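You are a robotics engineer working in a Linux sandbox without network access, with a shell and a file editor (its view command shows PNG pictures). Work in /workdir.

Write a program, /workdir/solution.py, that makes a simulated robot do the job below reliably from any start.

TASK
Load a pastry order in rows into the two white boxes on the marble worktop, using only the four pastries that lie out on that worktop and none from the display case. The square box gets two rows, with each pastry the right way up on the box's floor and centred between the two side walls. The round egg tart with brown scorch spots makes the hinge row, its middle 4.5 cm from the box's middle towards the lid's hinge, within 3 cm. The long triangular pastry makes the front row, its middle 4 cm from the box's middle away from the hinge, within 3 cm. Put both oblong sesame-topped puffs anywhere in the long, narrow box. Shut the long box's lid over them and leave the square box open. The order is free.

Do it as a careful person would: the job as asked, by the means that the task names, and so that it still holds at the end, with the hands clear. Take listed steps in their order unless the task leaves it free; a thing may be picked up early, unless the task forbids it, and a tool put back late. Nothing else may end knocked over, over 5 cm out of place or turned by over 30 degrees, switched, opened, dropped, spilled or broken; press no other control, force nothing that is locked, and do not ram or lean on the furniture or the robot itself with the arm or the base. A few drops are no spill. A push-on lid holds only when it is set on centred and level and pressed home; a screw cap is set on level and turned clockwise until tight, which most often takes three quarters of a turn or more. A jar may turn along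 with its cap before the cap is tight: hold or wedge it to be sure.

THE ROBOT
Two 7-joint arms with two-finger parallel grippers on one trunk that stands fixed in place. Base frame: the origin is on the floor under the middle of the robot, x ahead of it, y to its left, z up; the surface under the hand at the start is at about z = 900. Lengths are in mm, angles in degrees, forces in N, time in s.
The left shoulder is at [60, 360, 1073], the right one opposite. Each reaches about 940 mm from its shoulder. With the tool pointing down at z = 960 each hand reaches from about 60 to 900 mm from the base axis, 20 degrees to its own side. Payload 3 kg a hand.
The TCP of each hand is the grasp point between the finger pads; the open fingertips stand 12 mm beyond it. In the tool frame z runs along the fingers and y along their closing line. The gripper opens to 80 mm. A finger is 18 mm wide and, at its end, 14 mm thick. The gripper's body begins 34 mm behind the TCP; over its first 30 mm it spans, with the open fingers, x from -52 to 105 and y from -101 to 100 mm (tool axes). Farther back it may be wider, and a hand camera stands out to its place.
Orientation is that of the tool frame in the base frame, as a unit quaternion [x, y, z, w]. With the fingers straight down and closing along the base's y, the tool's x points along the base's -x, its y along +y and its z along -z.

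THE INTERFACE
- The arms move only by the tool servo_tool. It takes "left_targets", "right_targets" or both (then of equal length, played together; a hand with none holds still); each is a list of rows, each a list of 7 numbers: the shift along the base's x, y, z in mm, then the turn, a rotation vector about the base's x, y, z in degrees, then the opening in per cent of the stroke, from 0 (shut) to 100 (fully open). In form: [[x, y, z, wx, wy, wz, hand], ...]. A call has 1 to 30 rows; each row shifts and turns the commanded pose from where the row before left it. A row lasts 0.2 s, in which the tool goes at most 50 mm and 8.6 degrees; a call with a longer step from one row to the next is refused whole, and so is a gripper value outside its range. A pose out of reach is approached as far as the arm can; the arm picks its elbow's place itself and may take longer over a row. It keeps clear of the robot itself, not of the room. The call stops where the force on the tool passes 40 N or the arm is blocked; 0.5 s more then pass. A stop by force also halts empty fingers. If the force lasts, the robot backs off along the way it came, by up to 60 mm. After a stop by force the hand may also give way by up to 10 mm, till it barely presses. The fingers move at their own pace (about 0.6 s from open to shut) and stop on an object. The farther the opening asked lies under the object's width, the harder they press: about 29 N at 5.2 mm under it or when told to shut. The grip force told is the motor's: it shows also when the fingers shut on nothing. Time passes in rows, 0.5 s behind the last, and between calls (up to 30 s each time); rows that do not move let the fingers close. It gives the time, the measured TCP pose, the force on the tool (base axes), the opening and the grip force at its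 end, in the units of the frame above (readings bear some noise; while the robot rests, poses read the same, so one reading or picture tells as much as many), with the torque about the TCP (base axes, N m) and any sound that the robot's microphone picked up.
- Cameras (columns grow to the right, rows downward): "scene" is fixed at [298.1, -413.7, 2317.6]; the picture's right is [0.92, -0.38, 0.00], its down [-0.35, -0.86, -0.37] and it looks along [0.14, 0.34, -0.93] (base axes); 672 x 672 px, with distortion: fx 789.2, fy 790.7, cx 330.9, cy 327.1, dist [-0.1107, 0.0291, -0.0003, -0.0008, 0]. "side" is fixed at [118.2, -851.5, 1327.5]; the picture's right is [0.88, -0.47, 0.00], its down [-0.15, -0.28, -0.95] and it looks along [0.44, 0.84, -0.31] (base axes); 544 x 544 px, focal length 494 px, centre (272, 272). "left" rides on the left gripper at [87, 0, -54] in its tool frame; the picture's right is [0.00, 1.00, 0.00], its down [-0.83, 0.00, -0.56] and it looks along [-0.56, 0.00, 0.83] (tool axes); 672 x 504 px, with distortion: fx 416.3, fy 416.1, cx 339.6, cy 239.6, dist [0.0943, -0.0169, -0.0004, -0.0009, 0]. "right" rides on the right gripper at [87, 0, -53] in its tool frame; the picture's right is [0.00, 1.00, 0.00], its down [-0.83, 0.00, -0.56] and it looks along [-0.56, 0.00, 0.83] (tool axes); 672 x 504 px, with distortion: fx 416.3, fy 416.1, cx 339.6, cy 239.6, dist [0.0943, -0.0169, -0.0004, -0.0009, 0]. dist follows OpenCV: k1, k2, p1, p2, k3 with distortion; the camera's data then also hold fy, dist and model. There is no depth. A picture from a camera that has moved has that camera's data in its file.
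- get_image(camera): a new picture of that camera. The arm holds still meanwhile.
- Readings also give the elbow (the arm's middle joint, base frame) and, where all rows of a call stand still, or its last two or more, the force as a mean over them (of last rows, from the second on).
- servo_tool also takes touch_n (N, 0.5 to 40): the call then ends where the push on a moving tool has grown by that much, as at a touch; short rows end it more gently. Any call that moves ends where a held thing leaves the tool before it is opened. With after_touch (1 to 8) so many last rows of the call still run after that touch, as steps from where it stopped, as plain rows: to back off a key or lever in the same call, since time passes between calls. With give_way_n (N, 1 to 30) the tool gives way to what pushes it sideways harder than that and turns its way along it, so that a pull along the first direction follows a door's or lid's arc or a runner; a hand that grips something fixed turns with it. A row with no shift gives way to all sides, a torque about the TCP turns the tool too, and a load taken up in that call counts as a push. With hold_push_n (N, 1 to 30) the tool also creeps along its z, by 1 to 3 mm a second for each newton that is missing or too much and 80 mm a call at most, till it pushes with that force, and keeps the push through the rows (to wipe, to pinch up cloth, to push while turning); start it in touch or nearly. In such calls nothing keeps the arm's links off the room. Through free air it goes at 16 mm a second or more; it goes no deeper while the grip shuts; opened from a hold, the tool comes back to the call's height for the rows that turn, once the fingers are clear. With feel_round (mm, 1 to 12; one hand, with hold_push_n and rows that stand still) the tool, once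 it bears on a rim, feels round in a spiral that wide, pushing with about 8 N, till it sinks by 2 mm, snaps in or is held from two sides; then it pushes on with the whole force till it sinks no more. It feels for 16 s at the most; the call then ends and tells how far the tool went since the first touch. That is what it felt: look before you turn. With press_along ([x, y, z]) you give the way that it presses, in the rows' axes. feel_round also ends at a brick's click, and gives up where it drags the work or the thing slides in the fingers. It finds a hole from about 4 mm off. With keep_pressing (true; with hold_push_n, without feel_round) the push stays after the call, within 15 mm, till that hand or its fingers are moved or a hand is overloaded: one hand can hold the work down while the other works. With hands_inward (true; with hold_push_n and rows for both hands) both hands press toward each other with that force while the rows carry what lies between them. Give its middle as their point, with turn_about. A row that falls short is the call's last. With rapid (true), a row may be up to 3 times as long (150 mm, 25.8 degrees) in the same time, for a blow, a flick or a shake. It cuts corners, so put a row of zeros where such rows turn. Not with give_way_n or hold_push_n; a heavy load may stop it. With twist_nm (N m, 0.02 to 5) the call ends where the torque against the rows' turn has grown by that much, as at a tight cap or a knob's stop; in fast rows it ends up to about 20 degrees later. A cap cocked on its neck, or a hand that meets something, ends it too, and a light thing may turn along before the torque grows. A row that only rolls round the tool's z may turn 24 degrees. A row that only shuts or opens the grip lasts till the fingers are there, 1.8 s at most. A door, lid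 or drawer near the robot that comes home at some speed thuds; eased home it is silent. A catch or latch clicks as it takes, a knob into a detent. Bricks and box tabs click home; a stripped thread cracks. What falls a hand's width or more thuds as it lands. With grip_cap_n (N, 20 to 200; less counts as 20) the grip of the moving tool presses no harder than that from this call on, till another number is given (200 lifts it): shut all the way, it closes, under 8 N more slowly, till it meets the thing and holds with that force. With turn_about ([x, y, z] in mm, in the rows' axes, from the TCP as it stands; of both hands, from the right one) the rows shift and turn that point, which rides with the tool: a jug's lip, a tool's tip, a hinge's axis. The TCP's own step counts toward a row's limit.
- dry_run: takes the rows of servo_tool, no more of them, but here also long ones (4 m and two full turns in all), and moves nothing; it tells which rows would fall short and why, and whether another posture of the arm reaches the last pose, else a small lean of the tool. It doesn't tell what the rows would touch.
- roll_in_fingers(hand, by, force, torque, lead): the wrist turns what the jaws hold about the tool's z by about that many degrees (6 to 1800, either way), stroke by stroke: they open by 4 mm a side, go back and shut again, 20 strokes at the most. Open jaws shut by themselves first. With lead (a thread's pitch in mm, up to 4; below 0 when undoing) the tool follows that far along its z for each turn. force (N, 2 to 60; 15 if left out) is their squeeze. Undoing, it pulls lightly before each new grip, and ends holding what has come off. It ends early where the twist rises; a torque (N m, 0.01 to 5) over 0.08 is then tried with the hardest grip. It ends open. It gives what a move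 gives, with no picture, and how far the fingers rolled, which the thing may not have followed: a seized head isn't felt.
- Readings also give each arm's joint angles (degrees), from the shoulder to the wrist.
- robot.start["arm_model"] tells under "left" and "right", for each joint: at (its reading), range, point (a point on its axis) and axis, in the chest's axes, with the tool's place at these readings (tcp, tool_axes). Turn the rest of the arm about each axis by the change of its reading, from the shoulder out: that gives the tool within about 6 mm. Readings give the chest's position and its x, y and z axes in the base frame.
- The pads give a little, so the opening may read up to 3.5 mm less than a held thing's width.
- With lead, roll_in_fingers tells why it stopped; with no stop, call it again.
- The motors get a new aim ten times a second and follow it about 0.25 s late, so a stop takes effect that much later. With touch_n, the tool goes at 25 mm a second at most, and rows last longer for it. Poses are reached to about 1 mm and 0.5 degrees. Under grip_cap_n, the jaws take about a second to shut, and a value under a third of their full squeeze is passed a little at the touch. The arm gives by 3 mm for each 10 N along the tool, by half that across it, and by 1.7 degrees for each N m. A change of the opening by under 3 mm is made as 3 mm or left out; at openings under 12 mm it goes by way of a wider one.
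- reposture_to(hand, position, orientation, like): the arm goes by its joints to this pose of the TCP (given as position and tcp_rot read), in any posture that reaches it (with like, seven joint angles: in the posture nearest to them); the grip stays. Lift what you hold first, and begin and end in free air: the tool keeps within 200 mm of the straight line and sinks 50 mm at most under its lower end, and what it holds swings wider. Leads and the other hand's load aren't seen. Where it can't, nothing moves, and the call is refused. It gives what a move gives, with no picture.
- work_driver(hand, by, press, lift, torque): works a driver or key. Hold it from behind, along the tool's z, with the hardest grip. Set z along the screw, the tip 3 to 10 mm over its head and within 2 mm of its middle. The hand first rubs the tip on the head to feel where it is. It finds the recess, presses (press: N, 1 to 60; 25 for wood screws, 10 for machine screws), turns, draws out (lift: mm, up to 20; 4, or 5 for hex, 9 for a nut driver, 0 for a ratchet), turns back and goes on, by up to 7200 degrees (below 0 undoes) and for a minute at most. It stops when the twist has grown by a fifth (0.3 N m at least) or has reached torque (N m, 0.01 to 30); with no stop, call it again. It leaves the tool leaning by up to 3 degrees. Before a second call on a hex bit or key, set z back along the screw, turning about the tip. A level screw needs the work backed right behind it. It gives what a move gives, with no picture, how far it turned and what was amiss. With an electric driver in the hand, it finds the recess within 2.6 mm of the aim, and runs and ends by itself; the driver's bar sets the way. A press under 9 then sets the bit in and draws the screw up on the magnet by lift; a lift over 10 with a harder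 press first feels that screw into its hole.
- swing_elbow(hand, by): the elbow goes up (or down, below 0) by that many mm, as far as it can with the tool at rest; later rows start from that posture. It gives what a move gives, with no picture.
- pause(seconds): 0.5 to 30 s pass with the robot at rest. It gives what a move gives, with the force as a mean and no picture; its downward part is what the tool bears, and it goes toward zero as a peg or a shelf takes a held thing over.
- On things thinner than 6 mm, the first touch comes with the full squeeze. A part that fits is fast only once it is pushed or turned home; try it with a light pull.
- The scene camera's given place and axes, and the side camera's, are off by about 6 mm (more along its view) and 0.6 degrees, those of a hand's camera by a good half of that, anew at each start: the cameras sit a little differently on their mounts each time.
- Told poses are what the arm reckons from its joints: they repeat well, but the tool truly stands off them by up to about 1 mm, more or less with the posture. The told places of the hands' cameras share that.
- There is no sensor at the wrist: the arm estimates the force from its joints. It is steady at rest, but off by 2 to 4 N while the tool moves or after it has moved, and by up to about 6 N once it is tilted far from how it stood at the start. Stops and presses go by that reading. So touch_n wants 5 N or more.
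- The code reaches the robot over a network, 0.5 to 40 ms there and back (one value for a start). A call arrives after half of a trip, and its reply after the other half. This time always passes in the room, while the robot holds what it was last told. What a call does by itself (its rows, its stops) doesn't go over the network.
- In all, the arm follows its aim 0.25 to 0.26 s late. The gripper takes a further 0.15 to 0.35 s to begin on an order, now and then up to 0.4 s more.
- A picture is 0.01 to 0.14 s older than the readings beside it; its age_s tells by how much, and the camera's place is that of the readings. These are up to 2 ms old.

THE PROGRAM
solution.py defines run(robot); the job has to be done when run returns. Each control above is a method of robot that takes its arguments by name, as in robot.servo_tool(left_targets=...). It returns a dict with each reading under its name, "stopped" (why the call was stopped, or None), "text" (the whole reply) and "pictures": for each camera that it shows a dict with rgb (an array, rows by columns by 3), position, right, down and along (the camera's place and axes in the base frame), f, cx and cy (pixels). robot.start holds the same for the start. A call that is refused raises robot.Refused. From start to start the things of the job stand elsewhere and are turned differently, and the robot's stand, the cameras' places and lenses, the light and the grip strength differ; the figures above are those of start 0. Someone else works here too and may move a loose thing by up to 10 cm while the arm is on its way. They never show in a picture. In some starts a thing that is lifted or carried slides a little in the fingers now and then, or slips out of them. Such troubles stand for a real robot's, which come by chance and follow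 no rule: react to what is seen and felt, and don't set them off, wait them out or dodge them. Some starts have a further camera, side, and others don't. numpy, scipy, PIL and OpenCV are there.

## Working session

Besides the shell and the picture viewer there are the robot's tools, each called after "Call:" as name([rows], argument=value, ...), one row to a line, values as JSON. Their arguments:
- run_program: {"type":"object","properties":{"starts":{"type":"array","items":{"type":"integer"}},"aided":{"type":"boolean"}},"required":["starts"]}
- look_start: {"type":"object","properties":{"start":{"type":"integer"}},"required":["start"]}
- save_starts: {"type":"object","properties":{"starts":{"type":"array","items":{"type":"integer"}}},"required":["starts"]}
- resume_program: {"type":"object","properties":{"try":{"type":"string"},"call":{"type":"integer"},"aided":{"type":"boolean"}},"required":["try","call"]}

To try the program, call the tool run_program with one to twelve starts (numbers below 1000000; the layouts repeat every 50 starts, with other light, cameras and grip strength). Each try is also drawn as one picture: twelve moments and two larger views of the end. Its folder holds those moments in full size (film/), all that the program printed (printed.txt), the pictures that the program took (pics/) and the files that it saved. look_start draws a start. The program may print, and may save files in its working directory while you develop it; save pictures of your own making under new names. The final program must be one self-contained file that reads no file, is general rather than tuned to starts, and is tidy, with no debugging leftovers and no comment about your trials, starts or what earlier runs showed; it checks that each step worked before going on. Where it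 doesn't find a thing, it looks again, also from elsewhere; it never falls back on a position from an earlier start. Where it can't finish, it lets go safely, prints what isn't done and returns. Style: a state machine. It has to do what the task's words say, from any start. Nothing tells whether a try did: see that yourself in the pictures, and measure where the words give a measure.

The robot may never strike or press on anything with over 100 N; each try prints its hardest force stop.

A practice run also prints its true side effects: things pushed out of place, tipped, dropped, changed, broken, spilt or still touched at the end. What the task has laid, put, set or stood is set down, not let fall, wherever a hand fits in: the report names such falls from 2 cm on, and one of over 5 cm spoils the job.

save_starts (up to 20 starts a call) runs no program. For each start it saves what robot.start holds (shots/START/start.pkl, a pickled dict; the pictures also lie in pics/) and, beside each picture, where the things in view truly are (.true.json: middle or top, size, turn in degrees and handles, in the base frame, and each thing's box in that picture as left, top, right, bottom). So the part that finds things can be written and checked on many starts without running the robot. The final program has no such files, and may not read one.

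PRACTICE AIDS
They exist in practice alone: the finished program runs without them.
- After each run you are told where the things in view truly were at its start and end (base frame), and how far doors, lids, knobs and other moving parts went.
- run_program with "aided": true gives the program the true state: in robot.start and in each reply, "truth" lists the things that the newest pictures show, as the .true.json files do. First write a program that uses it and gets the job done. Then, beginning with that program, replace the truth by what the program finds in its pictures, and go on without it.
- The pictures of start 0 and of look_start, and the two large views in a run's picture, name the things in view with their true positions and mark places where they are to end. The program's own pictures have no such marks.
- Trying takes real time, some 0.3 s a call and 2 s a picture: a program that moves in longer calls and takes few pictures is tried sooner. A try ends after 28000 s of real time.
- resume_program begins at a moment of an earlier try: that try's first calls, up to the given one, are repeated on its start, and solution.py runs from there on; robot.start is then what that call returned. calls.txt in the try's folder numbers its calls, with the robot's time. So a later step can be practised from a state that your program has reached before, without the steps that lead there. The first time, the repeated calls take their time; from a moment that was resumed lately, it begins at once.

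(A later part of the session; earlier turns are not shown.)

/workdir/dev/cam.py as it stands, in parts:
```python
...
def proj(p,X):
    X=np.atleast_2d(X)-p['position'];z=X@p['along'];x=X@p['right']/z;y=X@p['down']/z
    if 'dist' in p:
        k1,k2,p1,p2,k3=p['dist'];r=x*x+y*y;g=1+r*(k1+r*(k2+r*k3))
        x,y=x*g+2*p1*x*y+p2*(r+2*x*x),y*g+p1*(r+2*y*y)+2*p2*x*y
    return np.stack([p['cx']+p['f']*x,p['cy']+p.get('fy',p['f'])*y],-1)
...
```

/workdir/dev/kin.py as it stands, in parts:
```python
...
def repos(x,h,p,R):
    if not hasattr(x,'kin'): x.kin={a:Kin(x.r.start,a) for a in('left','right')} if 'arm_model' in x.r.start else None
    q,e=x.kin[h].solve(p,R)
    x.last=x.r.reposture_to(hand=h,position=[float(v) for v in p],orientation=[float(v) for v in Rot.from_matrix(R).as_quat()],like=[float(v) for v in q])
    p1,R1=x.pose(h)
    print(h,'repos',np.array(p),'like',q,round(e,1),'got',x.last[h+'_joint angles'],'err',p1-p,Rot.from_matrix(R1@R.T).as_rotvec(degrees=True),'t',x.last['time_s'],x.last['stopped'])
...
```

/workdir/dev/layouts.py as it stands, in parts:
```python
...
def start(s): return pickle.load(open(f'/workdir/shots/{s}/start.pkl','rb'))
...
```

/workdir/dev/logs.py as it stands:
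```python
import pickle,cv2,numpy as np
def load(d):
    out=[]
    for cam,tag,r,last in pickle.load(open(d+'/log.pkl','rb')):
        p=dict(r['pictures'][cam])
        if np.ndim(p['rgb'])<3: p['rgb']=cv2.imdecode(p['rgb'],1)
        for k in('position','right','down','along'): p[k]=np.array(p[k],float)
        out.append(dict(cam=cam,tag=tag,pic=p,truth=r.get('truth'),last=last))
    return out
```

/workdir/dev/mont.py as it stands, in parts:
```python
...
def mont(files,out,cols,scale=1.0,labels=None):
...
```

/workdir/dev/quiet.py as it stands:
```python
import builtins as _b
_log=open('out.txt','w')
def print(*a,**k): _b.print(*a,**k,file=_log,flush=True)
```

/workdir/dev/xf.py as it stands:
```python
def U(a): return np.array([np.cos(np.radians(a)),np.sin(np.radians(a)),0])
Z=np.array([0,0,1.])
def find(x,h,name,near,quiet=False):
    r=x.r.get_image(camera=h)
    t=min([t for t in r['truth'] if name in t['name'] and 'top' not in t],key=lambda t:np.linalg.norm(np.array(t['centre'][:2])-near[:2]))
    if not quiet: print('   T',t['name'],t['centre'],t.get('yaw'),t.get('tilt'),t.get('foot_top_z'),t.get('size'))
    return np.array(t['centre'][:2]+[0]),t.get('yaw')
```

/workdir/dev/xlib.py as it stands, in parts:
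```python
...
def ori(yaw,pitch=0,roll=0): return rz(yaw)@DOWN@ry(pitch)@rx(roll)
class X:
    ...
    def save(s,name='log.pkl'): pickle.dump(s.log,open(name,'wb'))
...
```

View /workdir/dev/m1.png

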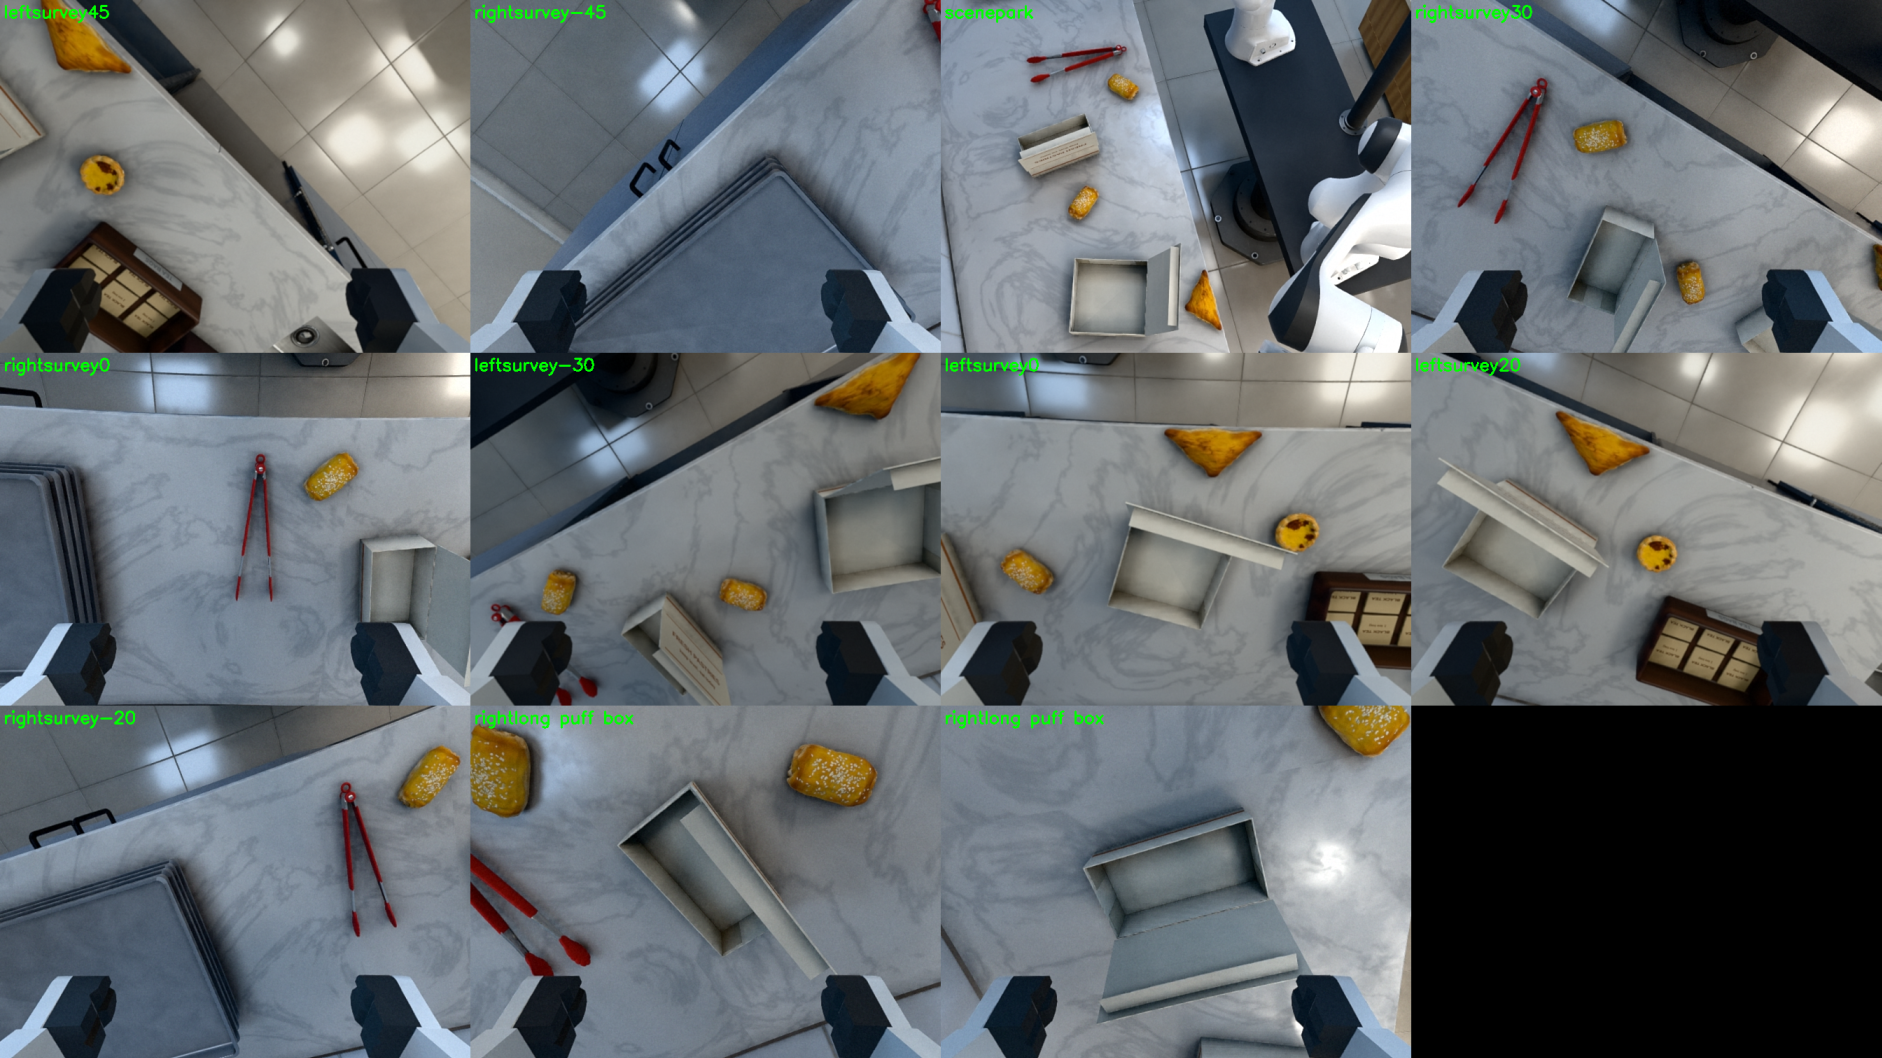

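```bash
cd /workdir && cut -c1-260 runs/012_start9/out.txt; grep -h refus runs/012*/out.txt
```

```text
left repos [ 342.8  642.8 1330. ] like [-45.  -14.1   0.   93.4   0.  114.7   0. ] 0.0 got [-43.2, -14.2, -1.5, 93.4, -0.4, 114.6, 0.4] err [0.1 0.5 0.6] [ 0.3 -0.1  0.1] t 2.0 None
right repos [ 342.8 -642.8 1330. ] like [-45.  -14.2  -0.   93.4  -0.  114.7  -0. ] 0.0 got [-43.4, -14.2, -1.3, 93.4, -0.2, 114.7, 0.2] err [-0.2 -0.2  0.2] [-0.1 -0.   0.1] t 4.8 None
right repos [ 406.4 -160.  1330. ] like [ 30.  -14.2  -0.   93.4  -0.  114.7   0. ] 0.0 got [27.4, -14.1, 2.2, 93.4, 0.3, 114.7, -0.4] err [-0.2  0.8 -0.2] [-0.1 -0.1  0. ] t 7.7 None
right repos [ 460. -360. 1330.] like [ -0.  -14.2  -0.   93.4  -0.  114.7   0. ] 0.0 got [0.2, -14.3, -0.2, 93.6, -0.1, 114.5, 0.1] err [ 0.  -0.7 -0.1] [-0.  -0.2 -0.1] t 9.5 None
left repos [ 406.4  160.  1330. ] like [ 30.  -14.1   0.   93.4   0.  114.7  -0. ] 0.0 got [29.2, -14.2, 0.7, 93.4, 0.2, 114.7, 0.0] err [-0.1 -0.5  0. ] [-0.   0.   0.1] t 12.3 None
left repos [ 460.  360. 1330.] like [  0.  -14.1   0.   93.4   0.  114.7  -0. ] 0.0 got [0.3, -14.2, -0.2, 93.5, -0.2, 114.7, 0.1] err [ 0.   0.1 -0.4] [0.2 0.  0.1] t 14.1 None
left repos [ 435.9  496.8 1330. ] like [-20.  -14.1   0.   93.4   0.  114.7   0. ] 0.0 got [-19.5, -14.0, -0.6, 93.3, 0.1, 114.9, -0.2] err [-0.4  0.7  0. ] [-0.4  0.1 -0.1] t 15.4 None
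right repos [ 435.9 -496.8 1330. ] like [-20.  -14.2  -0.   93.4  -0.  114.7  -0. ] 0.0 got [-16.7, -14.2, -2.7, 93.4, -0.4, 114.7, 0.6] err [-0.1 -0.2 -0.1] [ 0.2 -0.2 -0.1] t 16.9 None
left repos [ 435.9  496.8 1330. ] like [-20.  -14.1   0.   93.4   0.  114.7   0. ] 0.0 got [-19.4, -14.2, -0.5, 93.5, -0.1, 114.6, 0.1] err [ 0.1 -0.   0. ] [ 0.  -0.1 -0. ] t 17.6 None
right repos [ 638.5  -41.1 1185. ] like [26.2 24.3 -0.  67.6  8.4 93.5 57.4] 0.0 got [24.7, 24.2, 2.0, 67.7, 7.6, 93.5, 57.8] err [-0.2 -0.7  0.2] [-0.   0.  -0.1] t 20.5 None
right repos [ 684.7 -145.2 1185. ] like [ 21.6  24.3   0.   67.6  -8.4  93.5 -57.4] 0.0 got [19.8, 24.3, 2.6, 67.5, -9.5, 93.6, -56.8] err [ 0.2 -0.1  0.2] [-0.  -0.1  0. ] t 24.7 None
right repos [ 435.9 -496.8 1330. ] like [-20.  -14.2  -0.   93.4  -0.  114.7  -0. ] 0.0 got [-19.1, -14.1, -0.7, 93.4, -0.1, 114.7, 0.3] err [ 0.5  0.4 -0.2] [-0.1  0.  -0.1] t 27.6 None
```

```bash
cd /workdir && python3 - <<'E'
import sys;sys.path.insert(0,'dev')
from logs import *;from mont import mont;from layouts import start
ims=[]
for s,h in((9,'left'),(9,'right'),(4,'left'),(17,'right')):
    L=[l for l in load(f'runs/012_start{s}') if l['cam']==h]
    im=np.median([l['pic']['rgb'] for l in L],0)
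    im=(255*(im/255)**0.6).astype(np.uint8)[340:504,:,::-1]
    im=np.hstack([im[:,30:210],im[:,470:650]])
    ims.append(cv2.resize(im,None,fx=2.6,fy=2.6,interpolation=cv2.INTER_CUBIC))
mont(ims,'dev/m1.png',2)
E
```

```text
(no output)
```

View /workdir/dev/m1.png

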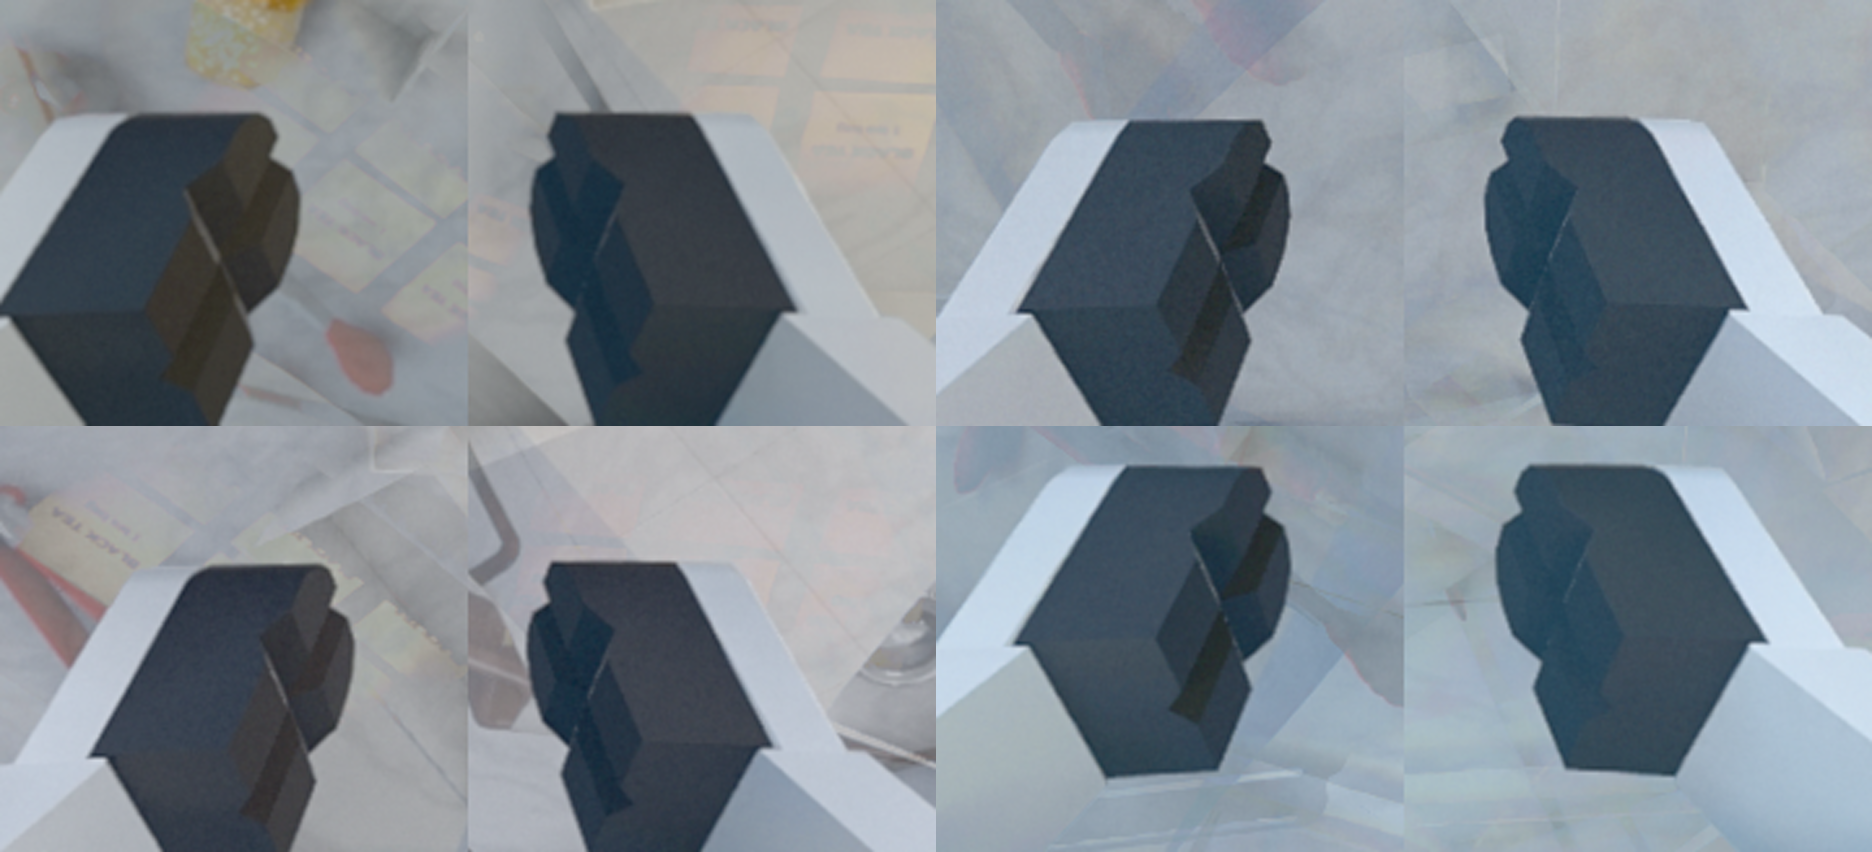

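```bash
mkdir -p /workdir/src && cd /workdir && cat > src/a_base.py <<'E'
"""Load a pastry order into two boxes and shut the long one.

Lengths are in mm, angles in degrees, forces in N; places are in the robot's base frame.
"""
import itertools
import math

import cv2
import numpy as np
from scipy.spatial.transform import Rotation

HANDS = ("left", "right")
TABLE = 900.0
UP = np.array([0.0, 0.0, 1.0])


# ---------------------------------------------------------------- geometry

def heading(yaw):
    return np.array([math.cos(math.radians(yaw)), math.sin(math.radians(yaw)), 0.0])


def bearing(vector):
    return math.degrees(math.atan2(vector[1], vector[0]))


def wrap(angle, period=360.0):
    return (angle + period / 2) % period - period / 2


def norm(vectors):
    return np.linalg.norm(vectors, axis=-1)


def spin(axis, angles):
    """Rotation matrices about a unit axis, one for each angle."""
    x, y, z = axis
    k = np.array([[0, -z, y], [z, 0, -x], [-y, x, 0]], float)
    a = np.radians(angles)[..., None, None]
    return np.eye(3) + np.sin(a) * k + (1 - np.cos(a)) * (k @ k)


def placed(points, places):
    """Points of a thing that stands on the worktop, for each of its places (x, y, yaw)."""
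    places = np.asarray(places, float)
    origin = places[..., None, :3] * [1, 1, 0] + TABLE * UP
    return points @ spin(UP, -places[..., 2]) + origin


def dotted(corners, spacing):
    """Evenly spaced points along a polyline, and its direction at each of them."""
    points, directions = [], []
    corners = np.asarray(corners, float)
    for a, b in zip(corners, corners[1:]):
        count = max(1, round(norm(b - a) / spacing))
        points += [a + (b - a) * (i + 0.5) / count for i in range(count)]
        directions += [(b - a) / norm(b - a)] * count
    return np.array(points), np.array(directions)


def climb(score, start, steps, levels):
    """Local maximum of a score that rates many parameter rows at once, by ever finer steps."""
    best, steps = np.array(start, float), np.array(steps, float)
    moves = np.array(list(itertools.product((0, -1, 1), repeat=len(best))))
    for _ in range(levels):
        for _ in range(12):
            values = score(best + moves * steps)
            winner = int(values.argmax())
            best = best + moves[winner] * steps
            if winner == 0:
                break
        steps /= 2
    return best, float(values[winner])


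E
cat > dev/pad.py <<'E'
import sys;sys.path.insert(0,'dev')
exec(open('src/a_base.py').read())
from logs import *;from layouts import start;from cam import proj
np.set_printoptions(precision=2,suppress=True,linewidth=150)
def tool(last,h): return np.array(last[h+'_position']),Rotation.from_quat(last[h+'_tcp_rot']).as_matrix()
l=[l for l in load('runs/012_start17') if l['cam']=='right'][2];p=l['pic'];t,R=tool(l['last'],'right')
px=np.array([(1128,466),(1260,467),(1284,525),(1291,565),(1276,630),(1250,688),(1218,769),(1107,776),(1030,645),(1015,641)],float)
px=np.stack([30+(px[:,0]-936+.5)/2.6-.5,340+(px[:,1]-426+.5)/2.6-.5],1)
K=np.array([[p['f'],0,p['cx']],[0,p['fy'],p['cy']],[0,0,1]]);n=cv2.undistortPoints(px[:,None],K,np.array(p['dist']))[:,0]
ray=(n[:,:1]*p['right']+n[:,1:]*p['down']+p['along'])@R;c0=(p['position']-t)@R
X=np.array([9,9,0,-4,-9,-6,-9,-9,9,9.])
def model(shift):
    c=c0+shift;return c+ray*((X-c[0])/ray[:,0])[:,None]
def fit(p,t,R,gap,M):
    M=M+[0,40-gap/2,0];P,D=dotted(np.vstack([M,M[:1]]),1.0)
    P=np.vstack([P,P*[1,-1,1]]);D=np.vstack([D,-D*[1,-1,1]])
    g=cv2.GaussianBlur(np.log(p['rgb'].astype(np.float32).mean(2)+12),(0,0),1.2);gx=cv2.Sobel(g,-1,1,0)/8;gy=cv2.Sobel(g,-1,0,1)/8
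    def score(S):
        Q=((P-S[:,None])@R.T+t).reshape(-1,3);a=proj(p,Q);b=proj(p,Q+np.tile(D@R.T,(len(S),1))*.1)-a;b/=norm(b)[:,None]
        a=a.reshape(len(S),-1,2).astype(np.float32);b=b.reshape(a.shape)
        e=cv2.remap(gx,a,None,1)*b[...,1]-cv2.remap(gy,a,None,1)*b[...,0]
        return np.tanh(e/0.25).mean(1)
    G=np.array(list(itertools.product(np.arange(-9,9.1,1),repeat=3)));v=score(G)
    return climb(score,G[v.argmax()],[.5]*3,4)
sh=np.zeros(3)
for it in range(3):
    M=model(sh);out=[]
    for s in range(40):
        st=start(s)
        for h in HANDS:
            q={k:np.array(v) if isinstance(v,list) else v for k,v in st['pictures'][h].items()}
            x,v=fit(q,*tool(st,h),st[h+'_finger_gap'],M);out.append([*x,v,st[h+'_finger_gap']])
    out=np.array(out);print(out.mean(0),out.std(0),out.min(0),out.max(0),'L',out[::2].mean(0),'R',out[1::2].mean(0))
    own,v=fit(p,t,R,80,M);print('own',own,v);sh=own-out[:,:3].mean(0)
print(M)
E
time python3 dev/pad.py
```

```text
[ 9.51 -0.25 -2.3   0.73 80.  ] [3.17 2.45 4.02 0.12 0.09] [  1.12  -7.31 -12.75   0.21  79.9 ] [17.44  5.25  7.5   0.85 80.2 ] L [10.42 -0.32 -3.08  0.72 80.  ] R [ 8.6  -0.17 -1.51  0.73 80.  ]
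own [ 1.19  1.   -0.75] 0.6717017580726277
[-1.47 -0.36  0.64  0.77 80.  ] [3.13 2.27 3.71 0.05 0.09] [-9.12 -7.69 -8.62  0.59 79.9 ] [ 5.38  4.5   9.44  0.84 80.2 ] L [-0.36 -0.61 -0.21  0.77 80.  ] R [-2.58 -0.1   1.48  0.77 80.  ]
own [-9.25  0.81  2.19] 0.7402580137518612
[-0.74 -0.35  0.54  0.77 80.  ] [3.15 2.29 3.74 0.05 0.09] [-8.5  -7.75 -8.81  0.59 79.9 ] [ 6.19  4.56  9.38  0.84 80.2 ] L [ 0.37 -0.61 -0.31  0.77 80.  ] R [-1.85 -0.1   1.39  0.77 80.  ]
own [-8.56  0.81  2.06] 0.7422138581554263
[[  9.   -48.51   9.88]
 [  9.   -38.03   9.49]
 [  0.   -38.58  10.81]
 [ -4.   -38.46   9.73]
 [ -9.   -39.79   6.87]
 [ -6.   -38.6   -0.09]
 [ -9.   -39.9   -4.72]
 [ -9.   -48.17  -4.92]
 [  9.   -47.66  -5.44]
 [  9.   -48.82  -5.1 ]]
real	0m33.103s
user	1m2.622s
sys	0m2.616s
```

```bash
cd /workdir && cat > dev/x10.py <<'E'
def run(robot):
    x=X(robot);T={}
    def pic(cam,tag):
        r=x.pic(cam,tag)
        for t in r['truth']:
            if 'moves' not in t: c=np.array(t.get('top',t.get('centre')));T[(t['name'],tuple(np.round(c[:2]/60)))]=dict(t,centre=[c[0],c[1],925])
        p=r['pictures'][cam];p['rgb']=cv2.imencode('.png',p['rgb'])[1]
    S={'left':np.array([60,360,0.]),'right':np.array([60,-360,0.])}
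    def survey(h,az):
        repos(x,h,S[h]+U(az)*410+Z*1360,ori(az,13));pic(h,f'survey{az}')
    survey('left',25);survey('right',-20)
    survey('right',10);survey('right',40);repos(x,'right',S['right']+U(-20)*410+Z*1360,ori(-20,13));survey('left',-35);survey('left',-5)
    if not any('curry' in k[0] for k in T): survey('left',55);survey('left',85)
    for h in('left','right'):
        for t in sorted(list(T.values()),key=lambda t:t['centre'][1]):
            c=np.array(t['centre'])
            if (c[1]>0)!=(h=='left') or c[0]<50 or not any(k in t['name'] for k in('box','puff','tart')) or 'tea ' in t['name']: continue
            d=c-S[h];az=np.degrees(np.arctan2(d[1],d[0]))
            for dy,pitch in((-75,-10),(0,25),(75,5)) if 'box' in t['name'] else ((0,25),):
                R=ori(az+dy,pitch);al=R@[-0.56,0,0.83];p=c-R@[87,0,-54.];p=p+al*(1175-p[2])/al[2]
                try: repos(x,h,p,R);pic(h,t['name'])
                except robot.Refused as e: print('refused',e)
        repos(x,h,S[h]+U(25 if h=='left' else -20)*410+Z*1360,ori(25 if h=='left' else -20,13))
    x.save()
E
cat dev/quiet.py dev/xlib.py dev/kin.py dev/xf.py dev/x10.py > solution.py
```

```text
(no output)
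```

Call:
run_program(starts=[1,2,6,10,13,15,19,24,31,34,37,39], aided=true)

```text
start 1: the program ran to its end; ended at 48 s after 35 calls; force stops 0; side effects: none; picture: runs/013_start1/film.png
truly, at the start (base frame, mm): portuguese egg tart middle [656.0, 402.0, 915.0], turned -17.0 degrees; four-tart box top [580.0, 166.0, 901.0], turned 53.0 degrees; curry puff middle [542.0, 428.0, 918.0], turned -89.0 degrees; sesame pork puff middle [436.0, -43.0, 919.0], turned 50.0 degrees; sesame pork puff middle [423.0, -236.0, 919.0], turned -42.0 degrees; long puff box lid middle [584.0, -176.0, 1008.0], turned to 98.0 degrees (shut 0.0, open 115.0); four-tart box lid middle [476.0, 245.0, 1038.0], turned to 115.0 degrees (shut 0.0, open 115.0); four-tart box middle [580.0, 166.0, 925.0], turned 53.0 degrees; long puff box middle [640.0, -162.0, 926.0], turned 104.0 degrees; tongs middle [579.0, -360.0, 915.0], turned 1.0 degrees
truly, at the end (base frame, mm): portuguese egg tart middle [656.0, 402.0, 915.0], turned -17.0 degrees; four-tart box top [580.0, 166.0, 901.0], turned 53.0 degrees; curry puff middle [542.0, 428.0, 918.0], turned -89.0 degrees; sesame pork puff middle [436.0, -43.0, 919.0], turned 50.0 degrees; sesame pork puff middle [423.0, -236.0, 919.0], turned -42.0 degrees; long puff box lid middle [584.0, -176.0, 1008.0], turned to 98.0 degrees (shut 0.0, open 115.0); four-tart box lid middle [476.0, 245.0, 1038.0], turned to 115.0 degrees (shut 0.0, open 115.0)
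truly, parts that move: long puff box lid turns from 0 (shut) to 115 (open) degrees: 98 at the start, 98 to 98 on the way, 98 at the end; four-tart box lid turns from 0 (shut) to 115 (open) degrees: 115 at the start, 115 to 115 on the way, 115 at the end

start 2: the program ran to its end; ended at 49 s after 34 calls; force stops 0; side effects: none; picture: runs/013_start2/film.png
truly, at the start (base frame, mm): portuguese egg tart middle [644.0, 502.0, 915.0], turned 82.0 degrees; four-tart box top [664.0, 340.0, 901.0], turned -176.0 degrees; curry puff middle [479.0, 437.0, 918.0], turned -88.0 degrees; sesame pork puff middle [489.0, 169.0, 919.0], turned 143.0 degrees; long puff box top [707.0, 51.0, 901.0], turned 120.0 degrees; sesame pork puff middle [554.0, -131.0, 919.0], turned -52.0 degrees; long puff box lid middle [657.0, 22.0, 1008.0], turned to 98.0 degrees (shut 0.0, open 115.0); four-tart box lid middle [674.0, 209.0, 1038.0], turned to 115.0 degrees (shut 0.0, open 115.0); four-tart box middle [664.0, 340.0, 925.0], turned -176.0 degrees; long puff box middle [707.0, 51.0, 926.0], turned 120.0 degrees
truly, at the end (base frame, mm): portuguese egg tart middle [644.0, 502.0, 915.0], turned 82.0 degrees; four-tart box top [664.0, 340.0, 901.0], turned -176.0 degrees; curry puff middle [479.0, 437.0, 918.0], turned -88.0 degrees; sesame pork puff middle [489.0, 169.0, 919.0], turned 143.0 degrees; long puff box top [707.0, 51.0, 901.0], turned 120.0 degrees; sesame pork puff middle [554.0, -131.0, 919.0], turned -52.0 degrees; long puff box lid middle [657.0, 22.0, 1008.0], turned to 98.0 degrees (shut 0.0, open 115.0)
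truly, parts that move: long puff box lid turns from 0 (shut) to 115 (open) degrees: 98 at the start, 98 to 98 on the way, 98 at the end; four-tart box lid turns from 0 (shut) to 115 (open) degrees: 115 at the start, 115 to 115 on the way, 115 at the end

start 6: the program ran to its end; ended at 41 s after 33 calls; force stops 0; side effects: none; picture: runs/013_start6/film.png
truly, at the start (base frame, mm): portuguese egg tart middle [648.0, 611.0, 915.0], turned 147.0 degrees; four-tart box top [611.0, 399.0, 901.0], turned -87.0 degrees; curry puff middle [533.0, 590.0, 918.0], turned -87.0 degrees; sesame pork puff middle [532.0, 207.0, 919.0], turned -104.0 degrees; long puff box top [685.0, -93.0, 901.0], turned -20.0 degrees; sesame pork puff middle [552.0, -344.0, 919.0], turned -105.0 degrees; long puff box lid middle [705.0, -39.0, 1008.0], turned to 98.0 degrees (shut 0.0, open 115.0); four-tart box lid middle [741.0, 406.0, 1038.0], turned to 115.0 degrees (shut 0.0, open 115.0); long puff box middle [685.0, -93.0, 926.0], turned -20.0 degrees; tongs middle [649.0, -246.0, 915.0], turned 3.0 degrees; four-tart box middle [611.0, 399.0, 925.0], turned -87.0 degrees
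truly, at the end (base frame, mm): portuguese egg tart middle [648.0, 611.0, 915.0], turned 147.0 degrees; four-tart box top [611.0, 399.0, 901.0], turned -87.0 degrees; curry puff middle [533.0, 590.0, 918.0], turned -87.0 degrees; sesame pork puff middle [532.0, 207.0, 919.0], turned -104.0 degrees; sesame pork puff middle [552.0, -344.0, 919.0], turned -105.0 degrees; long puff box lid middle [705.0, -39.0, 1008.0], turned to 98.0 degrees (shut 0.0, open 115.0)
truly, parts that move: long puff box lid turns from 0 (shut) to 115 (open) degrees: 98 at the start, 98 to 98 on the way, 98 at the end; four-tart box lid turns from 0 (shut) to 115 (open) degrees: 115 at the start, 115 to 115 on the way, 115 at the end

start 10: the program ran to its end; ended at 47 s after 35 calls; force stops 0; side effects: none; picture: runs/013_start10/film.png
truly, at the start (base frame, mm): portuguese egg tart middle [593.0, 569.0, 915.0], turned 107.0 degrees; four-tart box top [506.0, 330.0, 901.0], turned -2.0 degrees; curry puff middle [486.0, 546.0, 918.0], turned -84.0 degrees; sesame pork puff middle [552.0, -114.0, 919.0], turned 145.0 degrees; long puff box top [572.0, 109.0, 901.0], turned 114.0 degrees; sesame pork puff middle [402.0, -4.0, 919.0], turned 152.0 degrees; long puff box lid middle [519.0, 86.0, 1008.0], turned to 98.0 degrees (shut 0.0, open 115.0); four-tart box lid middle [512.0, 461.0, 1038.0], turned to 115.0 degrees (shut 0.0, open 115.0); four-tart box middle [506.0, 330.0, 925.0], turned -2.0 degrees; long puff box middle [572.0, 109.0, 926.0], turned 114.0 degrees; tongs middle [584.0, -270.0, 915.0], turned 6.0 degrees
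truly, at the end (base frame, mm): portuguese egg tart middle [593.0, 569.0, 915.0], turned 107.0 degrees; four-tart box top [506.0, 330.0, 901.0], turned -2.0 degrees; curry puff middle [486.0, 546.0, 918.0], turned -84.0 degrees; sesame pork puff middle [552.0, -114.0, 919.0], turned 145.0 degrees; long puff box top [572.0, 109.0, 901.0], turned 114.0 degrees; sesame pork puff middle [402.0, -4.0, 919.0], turned 152.0 degrees; long puff box lid middle [519.0, 86.0, 1008.0], turned to 98.0 degrees (shut 0.0, open 115.0); four-tart box lid middle [512.0, 461.0, 1038.0], turned to 115.0 degrees (shut 0.0, open 115.0)
truly, parts that move: long puff box lid turns from 0 (shut) to 115 (open) degrees: 98 at the start, 98 to 98 on the way, 98 at the end; four-tart box lid turns from 0 (shut) to 115 (open) degrees: 115 at the start, 115 to 115 on the way, 115 at the end

start 13: the program ran to its end; ended at 44 s after 34 calls; force stops 0; side effects: none; picture: runs/013_start13/film.png
truly, at the start (base frame, mm): portuguese egg tart middle [598.0, 542.0, 915.0], turned 179.0 degrees; four-tart box top [594.0, 278.0, 901.0], turned -165.0 degrees; curry puff middle [417.0, 493.0, 918.0], turned -88.0 degrees; sesame pork puff middle [455.0, 71.0, 919.0], turned 97.0 degrees; long puff box top [699.0, -17.0, 901.0], turned -51.0 degrees; sesame pork puff middle [450.0, -50.0, 919.0], turned 107.0 degrees; long puff box lid middle [744.0, 19.0, 1008.0], turned to 98.0 degrees (shut 0.0, open 115.0); four-tart box lid middle [627.0, 151.0, 1038.0], turned to 115.0 degrees (shut 0.0, open 115.0); four-tart box middle [594.0, 278.0, 925.0], turned -165.0 degrees; tongs middle [614.0, -262.0, 915.0], turned 2.0 degrees; long puff box middle [699.0, -17.0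, 926.0], turned -51.0 degrees
truly, at the end (base frame, mm): portuguese egg tart middle [598.0, 542.0, 915.0], turned 179.0 degrees; four-tart box top [594.0, 278.0, 901.0], turned -165.0 degrees; curry puff middle [417.0, 493.0, 918.0], turned -88.0 degrees; sesame pork puff middle [455.0, 71.0, 919.0], turned 97.0 degrees; sesame pork puff middle [450.0, -50.0, 919.0], turned 107.0 degrees; long puff box lid middle [744.0, 19.0, 1008.0], turned to 98.0 degrees (shut 0.0, open 115.0)
truly, parts that move: long puff box lid turns from 0 (shut) to 115 (open) degrees: 98 at the start, 98 to 98 on the way, 98 at the end; four-tart box lid turns from 0 (shut) to 115 (open) degrees: 115 at the start, 115 to 115 on the way, 115 at the end

start 15: the program ran to its end; ended at 45 s after 34 calls; force stops 0; side effects: none; picture: runs/013_start15/film.png
truly, at the start (base frame, mm): portuguese egg tart middle [649.0, 440.0, 915.0], turned 10.0 degrees; four-tart box top [608.0, 282.0, 901.0], turned -12.0 degrees; curry puff middle [432.0, 372.0, 918.0], turned -94.0 degrees; sesame pork puff middle [543.0, -154.0, 919.0], turned 155.0 degrees; long puff box top [638.0, -6.0, 901.0], turned 96.0 degrees; sesame pork puff middle [412.0, -177.0, 919.0], turned 138.0 degrees; long puff box lid middle [581.0, -13.0, 1008.0], turned to 98.0 degrees (shut 0.0, open 115.0); long puff box middle [638.0, -6.0, 926.0], turned 96.0 degrees; four-tart box lid middle [636.0, 410.0, 1038.0], turned to 115.0 degrees (shut 0.0, open 115.0); tongs middle [544.0, -307.0, 915.0], turned -4.0 degrees; four-tart box middle [608.0, 282.0, 925.0], turned -12.0 degrees
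truly, at the end (base frame, mm): portuguese egg tart middle [649.0, 440.0, 915.0], turned 10.0 degrees; four-tart box top [608.0, 282.0, 901.0], turned -12.0 degrees; curry puff middle [432.0, 372.0, 918.0], turned -94.0 degrees; sesame pork puff middle [543.0, -154.0, 919.0], turned 155.0 degrees; long puff box top [638.0, -6.0, 901.0], turned 96.0 degrees; sesame pork puff middle [412.0, -177.0, 919.0], turned 138.0 degrees; long puff box lid middle [581.0, -13.0, 1008.0], turned to 98.0 degrees (shut 0.0, open 115.0); four-tart box lid middle [636.0, 410.0, 1038.0], turned to 115.0 degrees (shut 0.0, open 115.0)
truly, parts that move: long puff box lid turns from 0 (shut) to 115 (open) degrees: 98 at the start, 98 to 98 on the way, 98 at the end; four-tart box lid turns from 0 (shut) to 115 (open) degrees: 115 at the start, 115 to 115 on the way, 115 at the end

start 19: the program ran to its end; ended at 46 s after 35 calls; force stops 0; side effects: none; picture: runs/013_start19/film.png
truly, at the start (base frame, mm): portuguese egg tart middle [267.0, 730.0, 915.0], turned 33.0 degrees; four-tart box top [465.0, 539.0, 901.0], turned 42.0 degrees; curry puff middle [121.0, 732.0, 918.0], turned -49.0 degrees; sesame pork puff middle [574.0, 290.0, 919.0], turned -47.0 degrees; long puff box top [673.0, 327.0, 901.0], turned -43.0 degrees; sesame pork puff middle [484.0, 219.0, 919.0], turned 46.0 degrees; long puff box lid middle [712.0, 369.0, 1008.0], turned to 98.0 degrees (shut 0.0, open 115.0); four-tart box lid middle [376.0, 635.0, 1038.0], turned to 115.0 degrees (shut 0.0, open 115.0); four-tart box middle [465.0, 539.0, 925.0], turned 42.0 degrees; tongs middle [797.0, 134.0, 915.0], turned 41.0 degrees; long puff box middle [673.0, 327.0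, 926.0], turned -43.0 degrees
truly, at the end (base frame, mm): portuguese egg tart middle [267.0, 730.0, 915.0], turned 33.0 degrees; four-tart box top [465.0, 539.0, 901.0], turned 42.0 degrees; curry puff middle [121.0, 732.0, 918.0], turned -49.0 degrees; sesame pork puff middle [574.0, 290.0, 919.0], turned -47.0 degrees; long puff box top [673.0, 327.0, 901.0], turned -43.0 degrees; sesame pork puff middle [484.0, 219.0, 919.0], turned 46.0 degrees; long puff box lid middle [712.0, 369.0, 1008.0], turned to 98.0 degrees (shut 0.0, open 115.0); four-tart box lid middle [376.0, 635.0, 1038.0], turned to 115.0 degrees (shut 0.0, open 115.0); four-tart box middle [465.0, 539.0, 925.0], turned 42.0 degrees
truly, parts that move: long puff box lid turns from 0 (shut) to 115 (open) degrees: 98 at the start, 98 to 98 on the way, 98 at the end; four-tart box lid turns from 0 (shut) to 115 (open) degrees: 115 at the start, 115 to 115 on the way, 115 at the end

start 24: the program ran to its end; ended at 46 s after 33 calls; force stops 0; side effects: none; picture: runs/013_start24/film.png
truly, at the start (base frame, mm): portuguese egg tart middle [756.0, 519.0, 915.0], turned 128.0 degrees; four-tart box top [639.0, 261.0, 901.0], turned -94.0 degrees; curry puff middle [533.0, 491.0, 918.0], turned -94.0 degrees; sesame pork puff middle [532.0, -9.0, 919.0], turned -6.0 degrees; long puff box top [693.0, -24.0, 901.0], turned 8.0 degrees; sesame pork puff middle [444.0, -202.0, 919.0], turned -13.0 degrees; long puff box lid middle [684.0, 33.0, 1008.0], turned to 98.0 degrees (shut 0.0, open 115.0); four-tart box middle [639.0, 261.0, 925.0], turned -94.0 degrees; four-tart box lid middle [770.0, 251.0, 1038.0], turned to 115.0 degrees (shut 0.0, open 115.0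); long puff box middle [693.0, -24.0, 926.0], turned 8.0 degrees; tongs middle [589.0, -363.0, 915.0], turned -4.0 degrees
truly, at the end (base frame, mm): portuguese egg tart middle [756.0, 519.0, 915.0], turned 128.0 degrees; four-tart box top [639.0, 261.0, 901.0], turned -94.0 degrees; curry puff middle [533.0, 491.0, 918.0], turned -94.0 degrees; sesame pork puff middle [532.0, -9.0, 919.0], turned -6.0 degrees; sesame pork puff middle [444.0, -202.0, 919.0], turned -13.0 degrees; long puff box lid middle [684.0, 33.0, 1008.0], turned to 98.0 degrees (shut 0.0, open 115.0)
truly, parts that move: long puff box lid turns from 0 (shut) to 115 (open) degrees: 98 at the start, 98 to 98 on the way, 98 at the end; four-tart box lid turns from 0 (shut) to 115 (open) degrees: 115 at the start, 115 to 115 on the way, 115 at the end

start 31: the program ran to its end; ended at 45 s after 35 calls; force stops 0; side effects: none; picture: runs/013_start31/film.png
truly, at the start (base frame, mm): portuguese egg tart middle [646.0, 481.0, 915.0], turned 69.0 degrees; four-tart box top [604.0, 265.0, 901.0], turned 135.0 degrees; curry puff middle [445.0, 525.0, 918.0], turned -94.0 degrees; sesame pork puff middle [394.0, 182.0, 919.0], turned -98.0 degrees; long puff box top [621.0, -115.0, 901.0], turned -148.0 degrees; sesame pork puff middle [404.0, -225.0, 919.0], turned -70.0 degrees; long puff box lid middle [651.0, -164.0, 1008.0], turned to 98.0 degrees (shut 0.0, open 115.0); four-tart box lid middle [512.0, 173.0, 1038.0], turned to 115.0 degrees (shut 0.0, open 115.0); four-tart box middle [604.0, 265.0, 925.0], turned 135.0 degrees; long puff box middle [621.0, -115.0, 926.0], turned -148.0 degrees; tongs middle [544.0, -319.0, 915.0], turned -4.0 degrees
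truly, at the end (base frame, mm): portuguese egg tart middle [646.0, 481.0, 915.0], turned 69.0 degrees; four-tart box top [604.0, 265.0, 901.0], turned 135.0 degrees; curry puff middle [445.0, 525.0, 918.0], turned -94.0 degrees; sesame pork puff middle [394.0, 182.0, 919.0], turned -98.0 degrees; long puff box top [621.0, -115.0, 901.0], turned -148.0 degrees; sesame pork puff middle [404.0, -225.0, 919.0], turned -70.0 degrees; long puff box lid middle [651.0, -164.0, 1008.0], turned to 98.0 degrees (shut 0.0, open 115.0)
truly, parts that move: long puff box lid turns from 0 (shut) to 115 (open) degrees: 98 at the start, 98 to 98 on the way, 98 at the end; four-tart box lid turns from 0 (shut) to 115 (open) degrees: 115 at the start, 115 to 115 on the way, 115 at the end

start 34: the program ran to its end; ended at 42 s after 33 calls; force stops 0; side effects: none; picture: runs/013_start34/film.png
truly, at the start (base frame, mm): portuguese egg tart middle [651.0, 527.0, 915.0], turned -148.0 degrees; four-tart box top [730.0, 119.0, 901.0], turned 119.0 degrees; curry puff middle [520.0, 275.0, 918.0], turned -94.0 degrees; sesame pork puff middle [457.0, -162.0, 919.0], turned -174.0 degrees; long puff box top [722.0, -240.0, 901.0], turned -94.0 degrees; sesame pork puff middle [506.0, -312.0, 919.0], turned -152.0 degrees; long puff box lid middle [779.0, -244.0, 1008.0], turned to 98.0 degrees (shut 0.0, open 115.0); four-tart box lid middle [615.0, 56.0, 1038.0], turned to 115.0 degrees (shut 0.0, open 115.0); four-tart box middle [730.0, 119.0, 925.0], turned 119.0 degrees; long puff box middle [722.0, -240.0, 926.0], turned -94.0 degrees; tongs middle [661.0, -461.0, 915.0], turned -4.0 degrees
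truly, at the end (base frame, mm): portuguese egg tart middle [651.0, 527.0, 915.0], turned -148.0 degrees; four-tart box top [730.0, 119.0, 901.0], turned 119.0 degrees; curry puff middle [520.0, 275.0, 918.0], turned -94.0 degrees; sesame pork puff middle [457.0, -162.0, 919.0], turned -174.0 degrees; long puff box top [722.0, -240.0, 901.0], turned -94.0 degrees; sesame pork puff middle [506.0, -312.0, 919.0], turned -152.0 degrees; long puff box lid middle [779.0, -244.0, 1008.0], turned to 98.0 degrees (shut 0.0, open 115.0)
truly, parts that move: long puff box lid turns from 0 (shut) to 115 (open) degrees: 98 at the start, 98 to 98 on the way, 98 at the end; four-tart box lid turns from 0 (shut) to 115 (open) degrees: 115 at the start, 115 to 115 on the way, 115 at the end

start 37: the program ran to its end; ended at 42 s after 32 calls; force stops 0; side effects: none; picture: runs/013_start37/film.png
truly, at the start (base frame, mm): portuguese egg tart middle [722.0, 478.0, 915.0], turned -100.0 degrees; four-tart box top [717.0, 172.0, 901.0], turned 105.0 degrees; curry puff middle [532.0, 285.0, 918.0], turned -93.0 degrees; sesame pork puff middle [472.0, 39.0, 919.0], turned -121.0 degrees; long puff box top [730.0, -42.0, 901.0], turned -30.0 degrees; sesame pork puff middle [465.0, -228.0, 919.0], turned 2.0 degrees; long puff box lid middle [759.0, 8.0, 1008.0], turned to 98.0 degrees (shut 0.0, open 115.0); four-tart box lid middle [591.0, 137.0, 1038.0], turned to 115.0 degrees (shut 0.0, open 115.0); long puff box middle [730.0, -42.0, 926.0], turned -30.0 degrees; four-tart box middle [717.0, 172.0, 925.0], turned 105.0 degrees
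truly, at the end (base frame, mm): portuguese egg tart middle [722.0, 478.0, 915.0], turned -100.0 degrees; four-tart box top [717.0, 172.0, 901.0], turned 105.0 degrees; curry puff middle [532.0, 285.0, 918.0], turned -93.0 degrees; sesame pork puff middle [472.0, 39.0, 919.0], turned -121.0 degrees; long puff box top [730.0, -42.0, 901.0], turned -30.0 degrees; sesame pork puff middle [465.0, -228.0, 919.0], turned 2.0 degrees; long puff box lid middle [759.0, 8.0, 1008.0], turned to 98.0 degrees (shut 0.0, open 115.0)
truly, parts that move: long puff box lid turns from 0 (shut) to 115 (open) degrees: 98 at the start, 98 to 98 on the way, 98 at the end; four-tart box lid turns from 0 (shut) to 115 (open) degrees: 115 at the start, 115 to 115 on the way, 115 at the end

start 39: the program ran to its end; ended at 46 s after 35 calls; force stops 0; side effects: none; picture: runs/013_start39/film.png
truly, at the start (base frame, mm): portuguese egg tart middle [460.0, 416.0, 915.0], turned -92.0 degrees; four-tart box top [587.0, 132.0, 901.0], turned -177.0 degrees; curry puff middle [588.0, 535.0, 918.0], turned -96.0 degrees; sesame pork puff middle [379.0, -100.0, 919.0], turned -115.0 degrees; long puff box top [642.0, -165.0, 901.0], turned -161.0 degrees; sesame pork puff middle [440.0, -359.0, 919.0], turned 74.0 degrees; long puff box lid middle [661.0, -220.0, 1008.0], turned to 98.0 degrees (shut 0.0, open 115.0); four-tart box lid middle [593.0, 2.0, 1038.0], turned to 115.0 degrees (shut 0.0, open 115.0); four-tart box middle [587.0, 132.0, 925.0], turned -177.0 degrees; long puff box middle [642.0, -165.0, 926.0], turned -161.0 degrees; tongs middle [570.0, -489.0, 915.0], turned -6.0 degrees; tea bag sachet middle [721.0, 626.0, 910.0], turned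 -96.0 degrees
truly, at the end (base frame, mm): portuguese egg tart middle [460.0, 416.0, 915.0], turned -92.0 degrees; four-tart box top [587.0, 132.0, 901.0], turned -177.0 degrees; curry puff middle [588.0, 535.0, 918.0], turned -96.0 degrees; sesame pork puff middle [379.0, -100.0, 919.0], turned -115.0 degrees; long puff box top [642.0, -165.0, 901.0], turned -161.0 degrees; sesame pork puff middle [440.0, -359.0, 919.0], turned 74.0 degrees; long puff box lid middle [661.0, -220.0, 1008.0], turned to 98.0 degrees (shut 0.0, open 115.0)
truly, parts that move: long puff box lid turns from 0 (shut) to 115 (open) degrees: 98 at the start, 98 to 98 on the way, 98 at the end; four-tart box lid turns from 0 (shut) to 115 (open) degrees: 115 at the start, 115 to 115 on the way, 115 at the end
```

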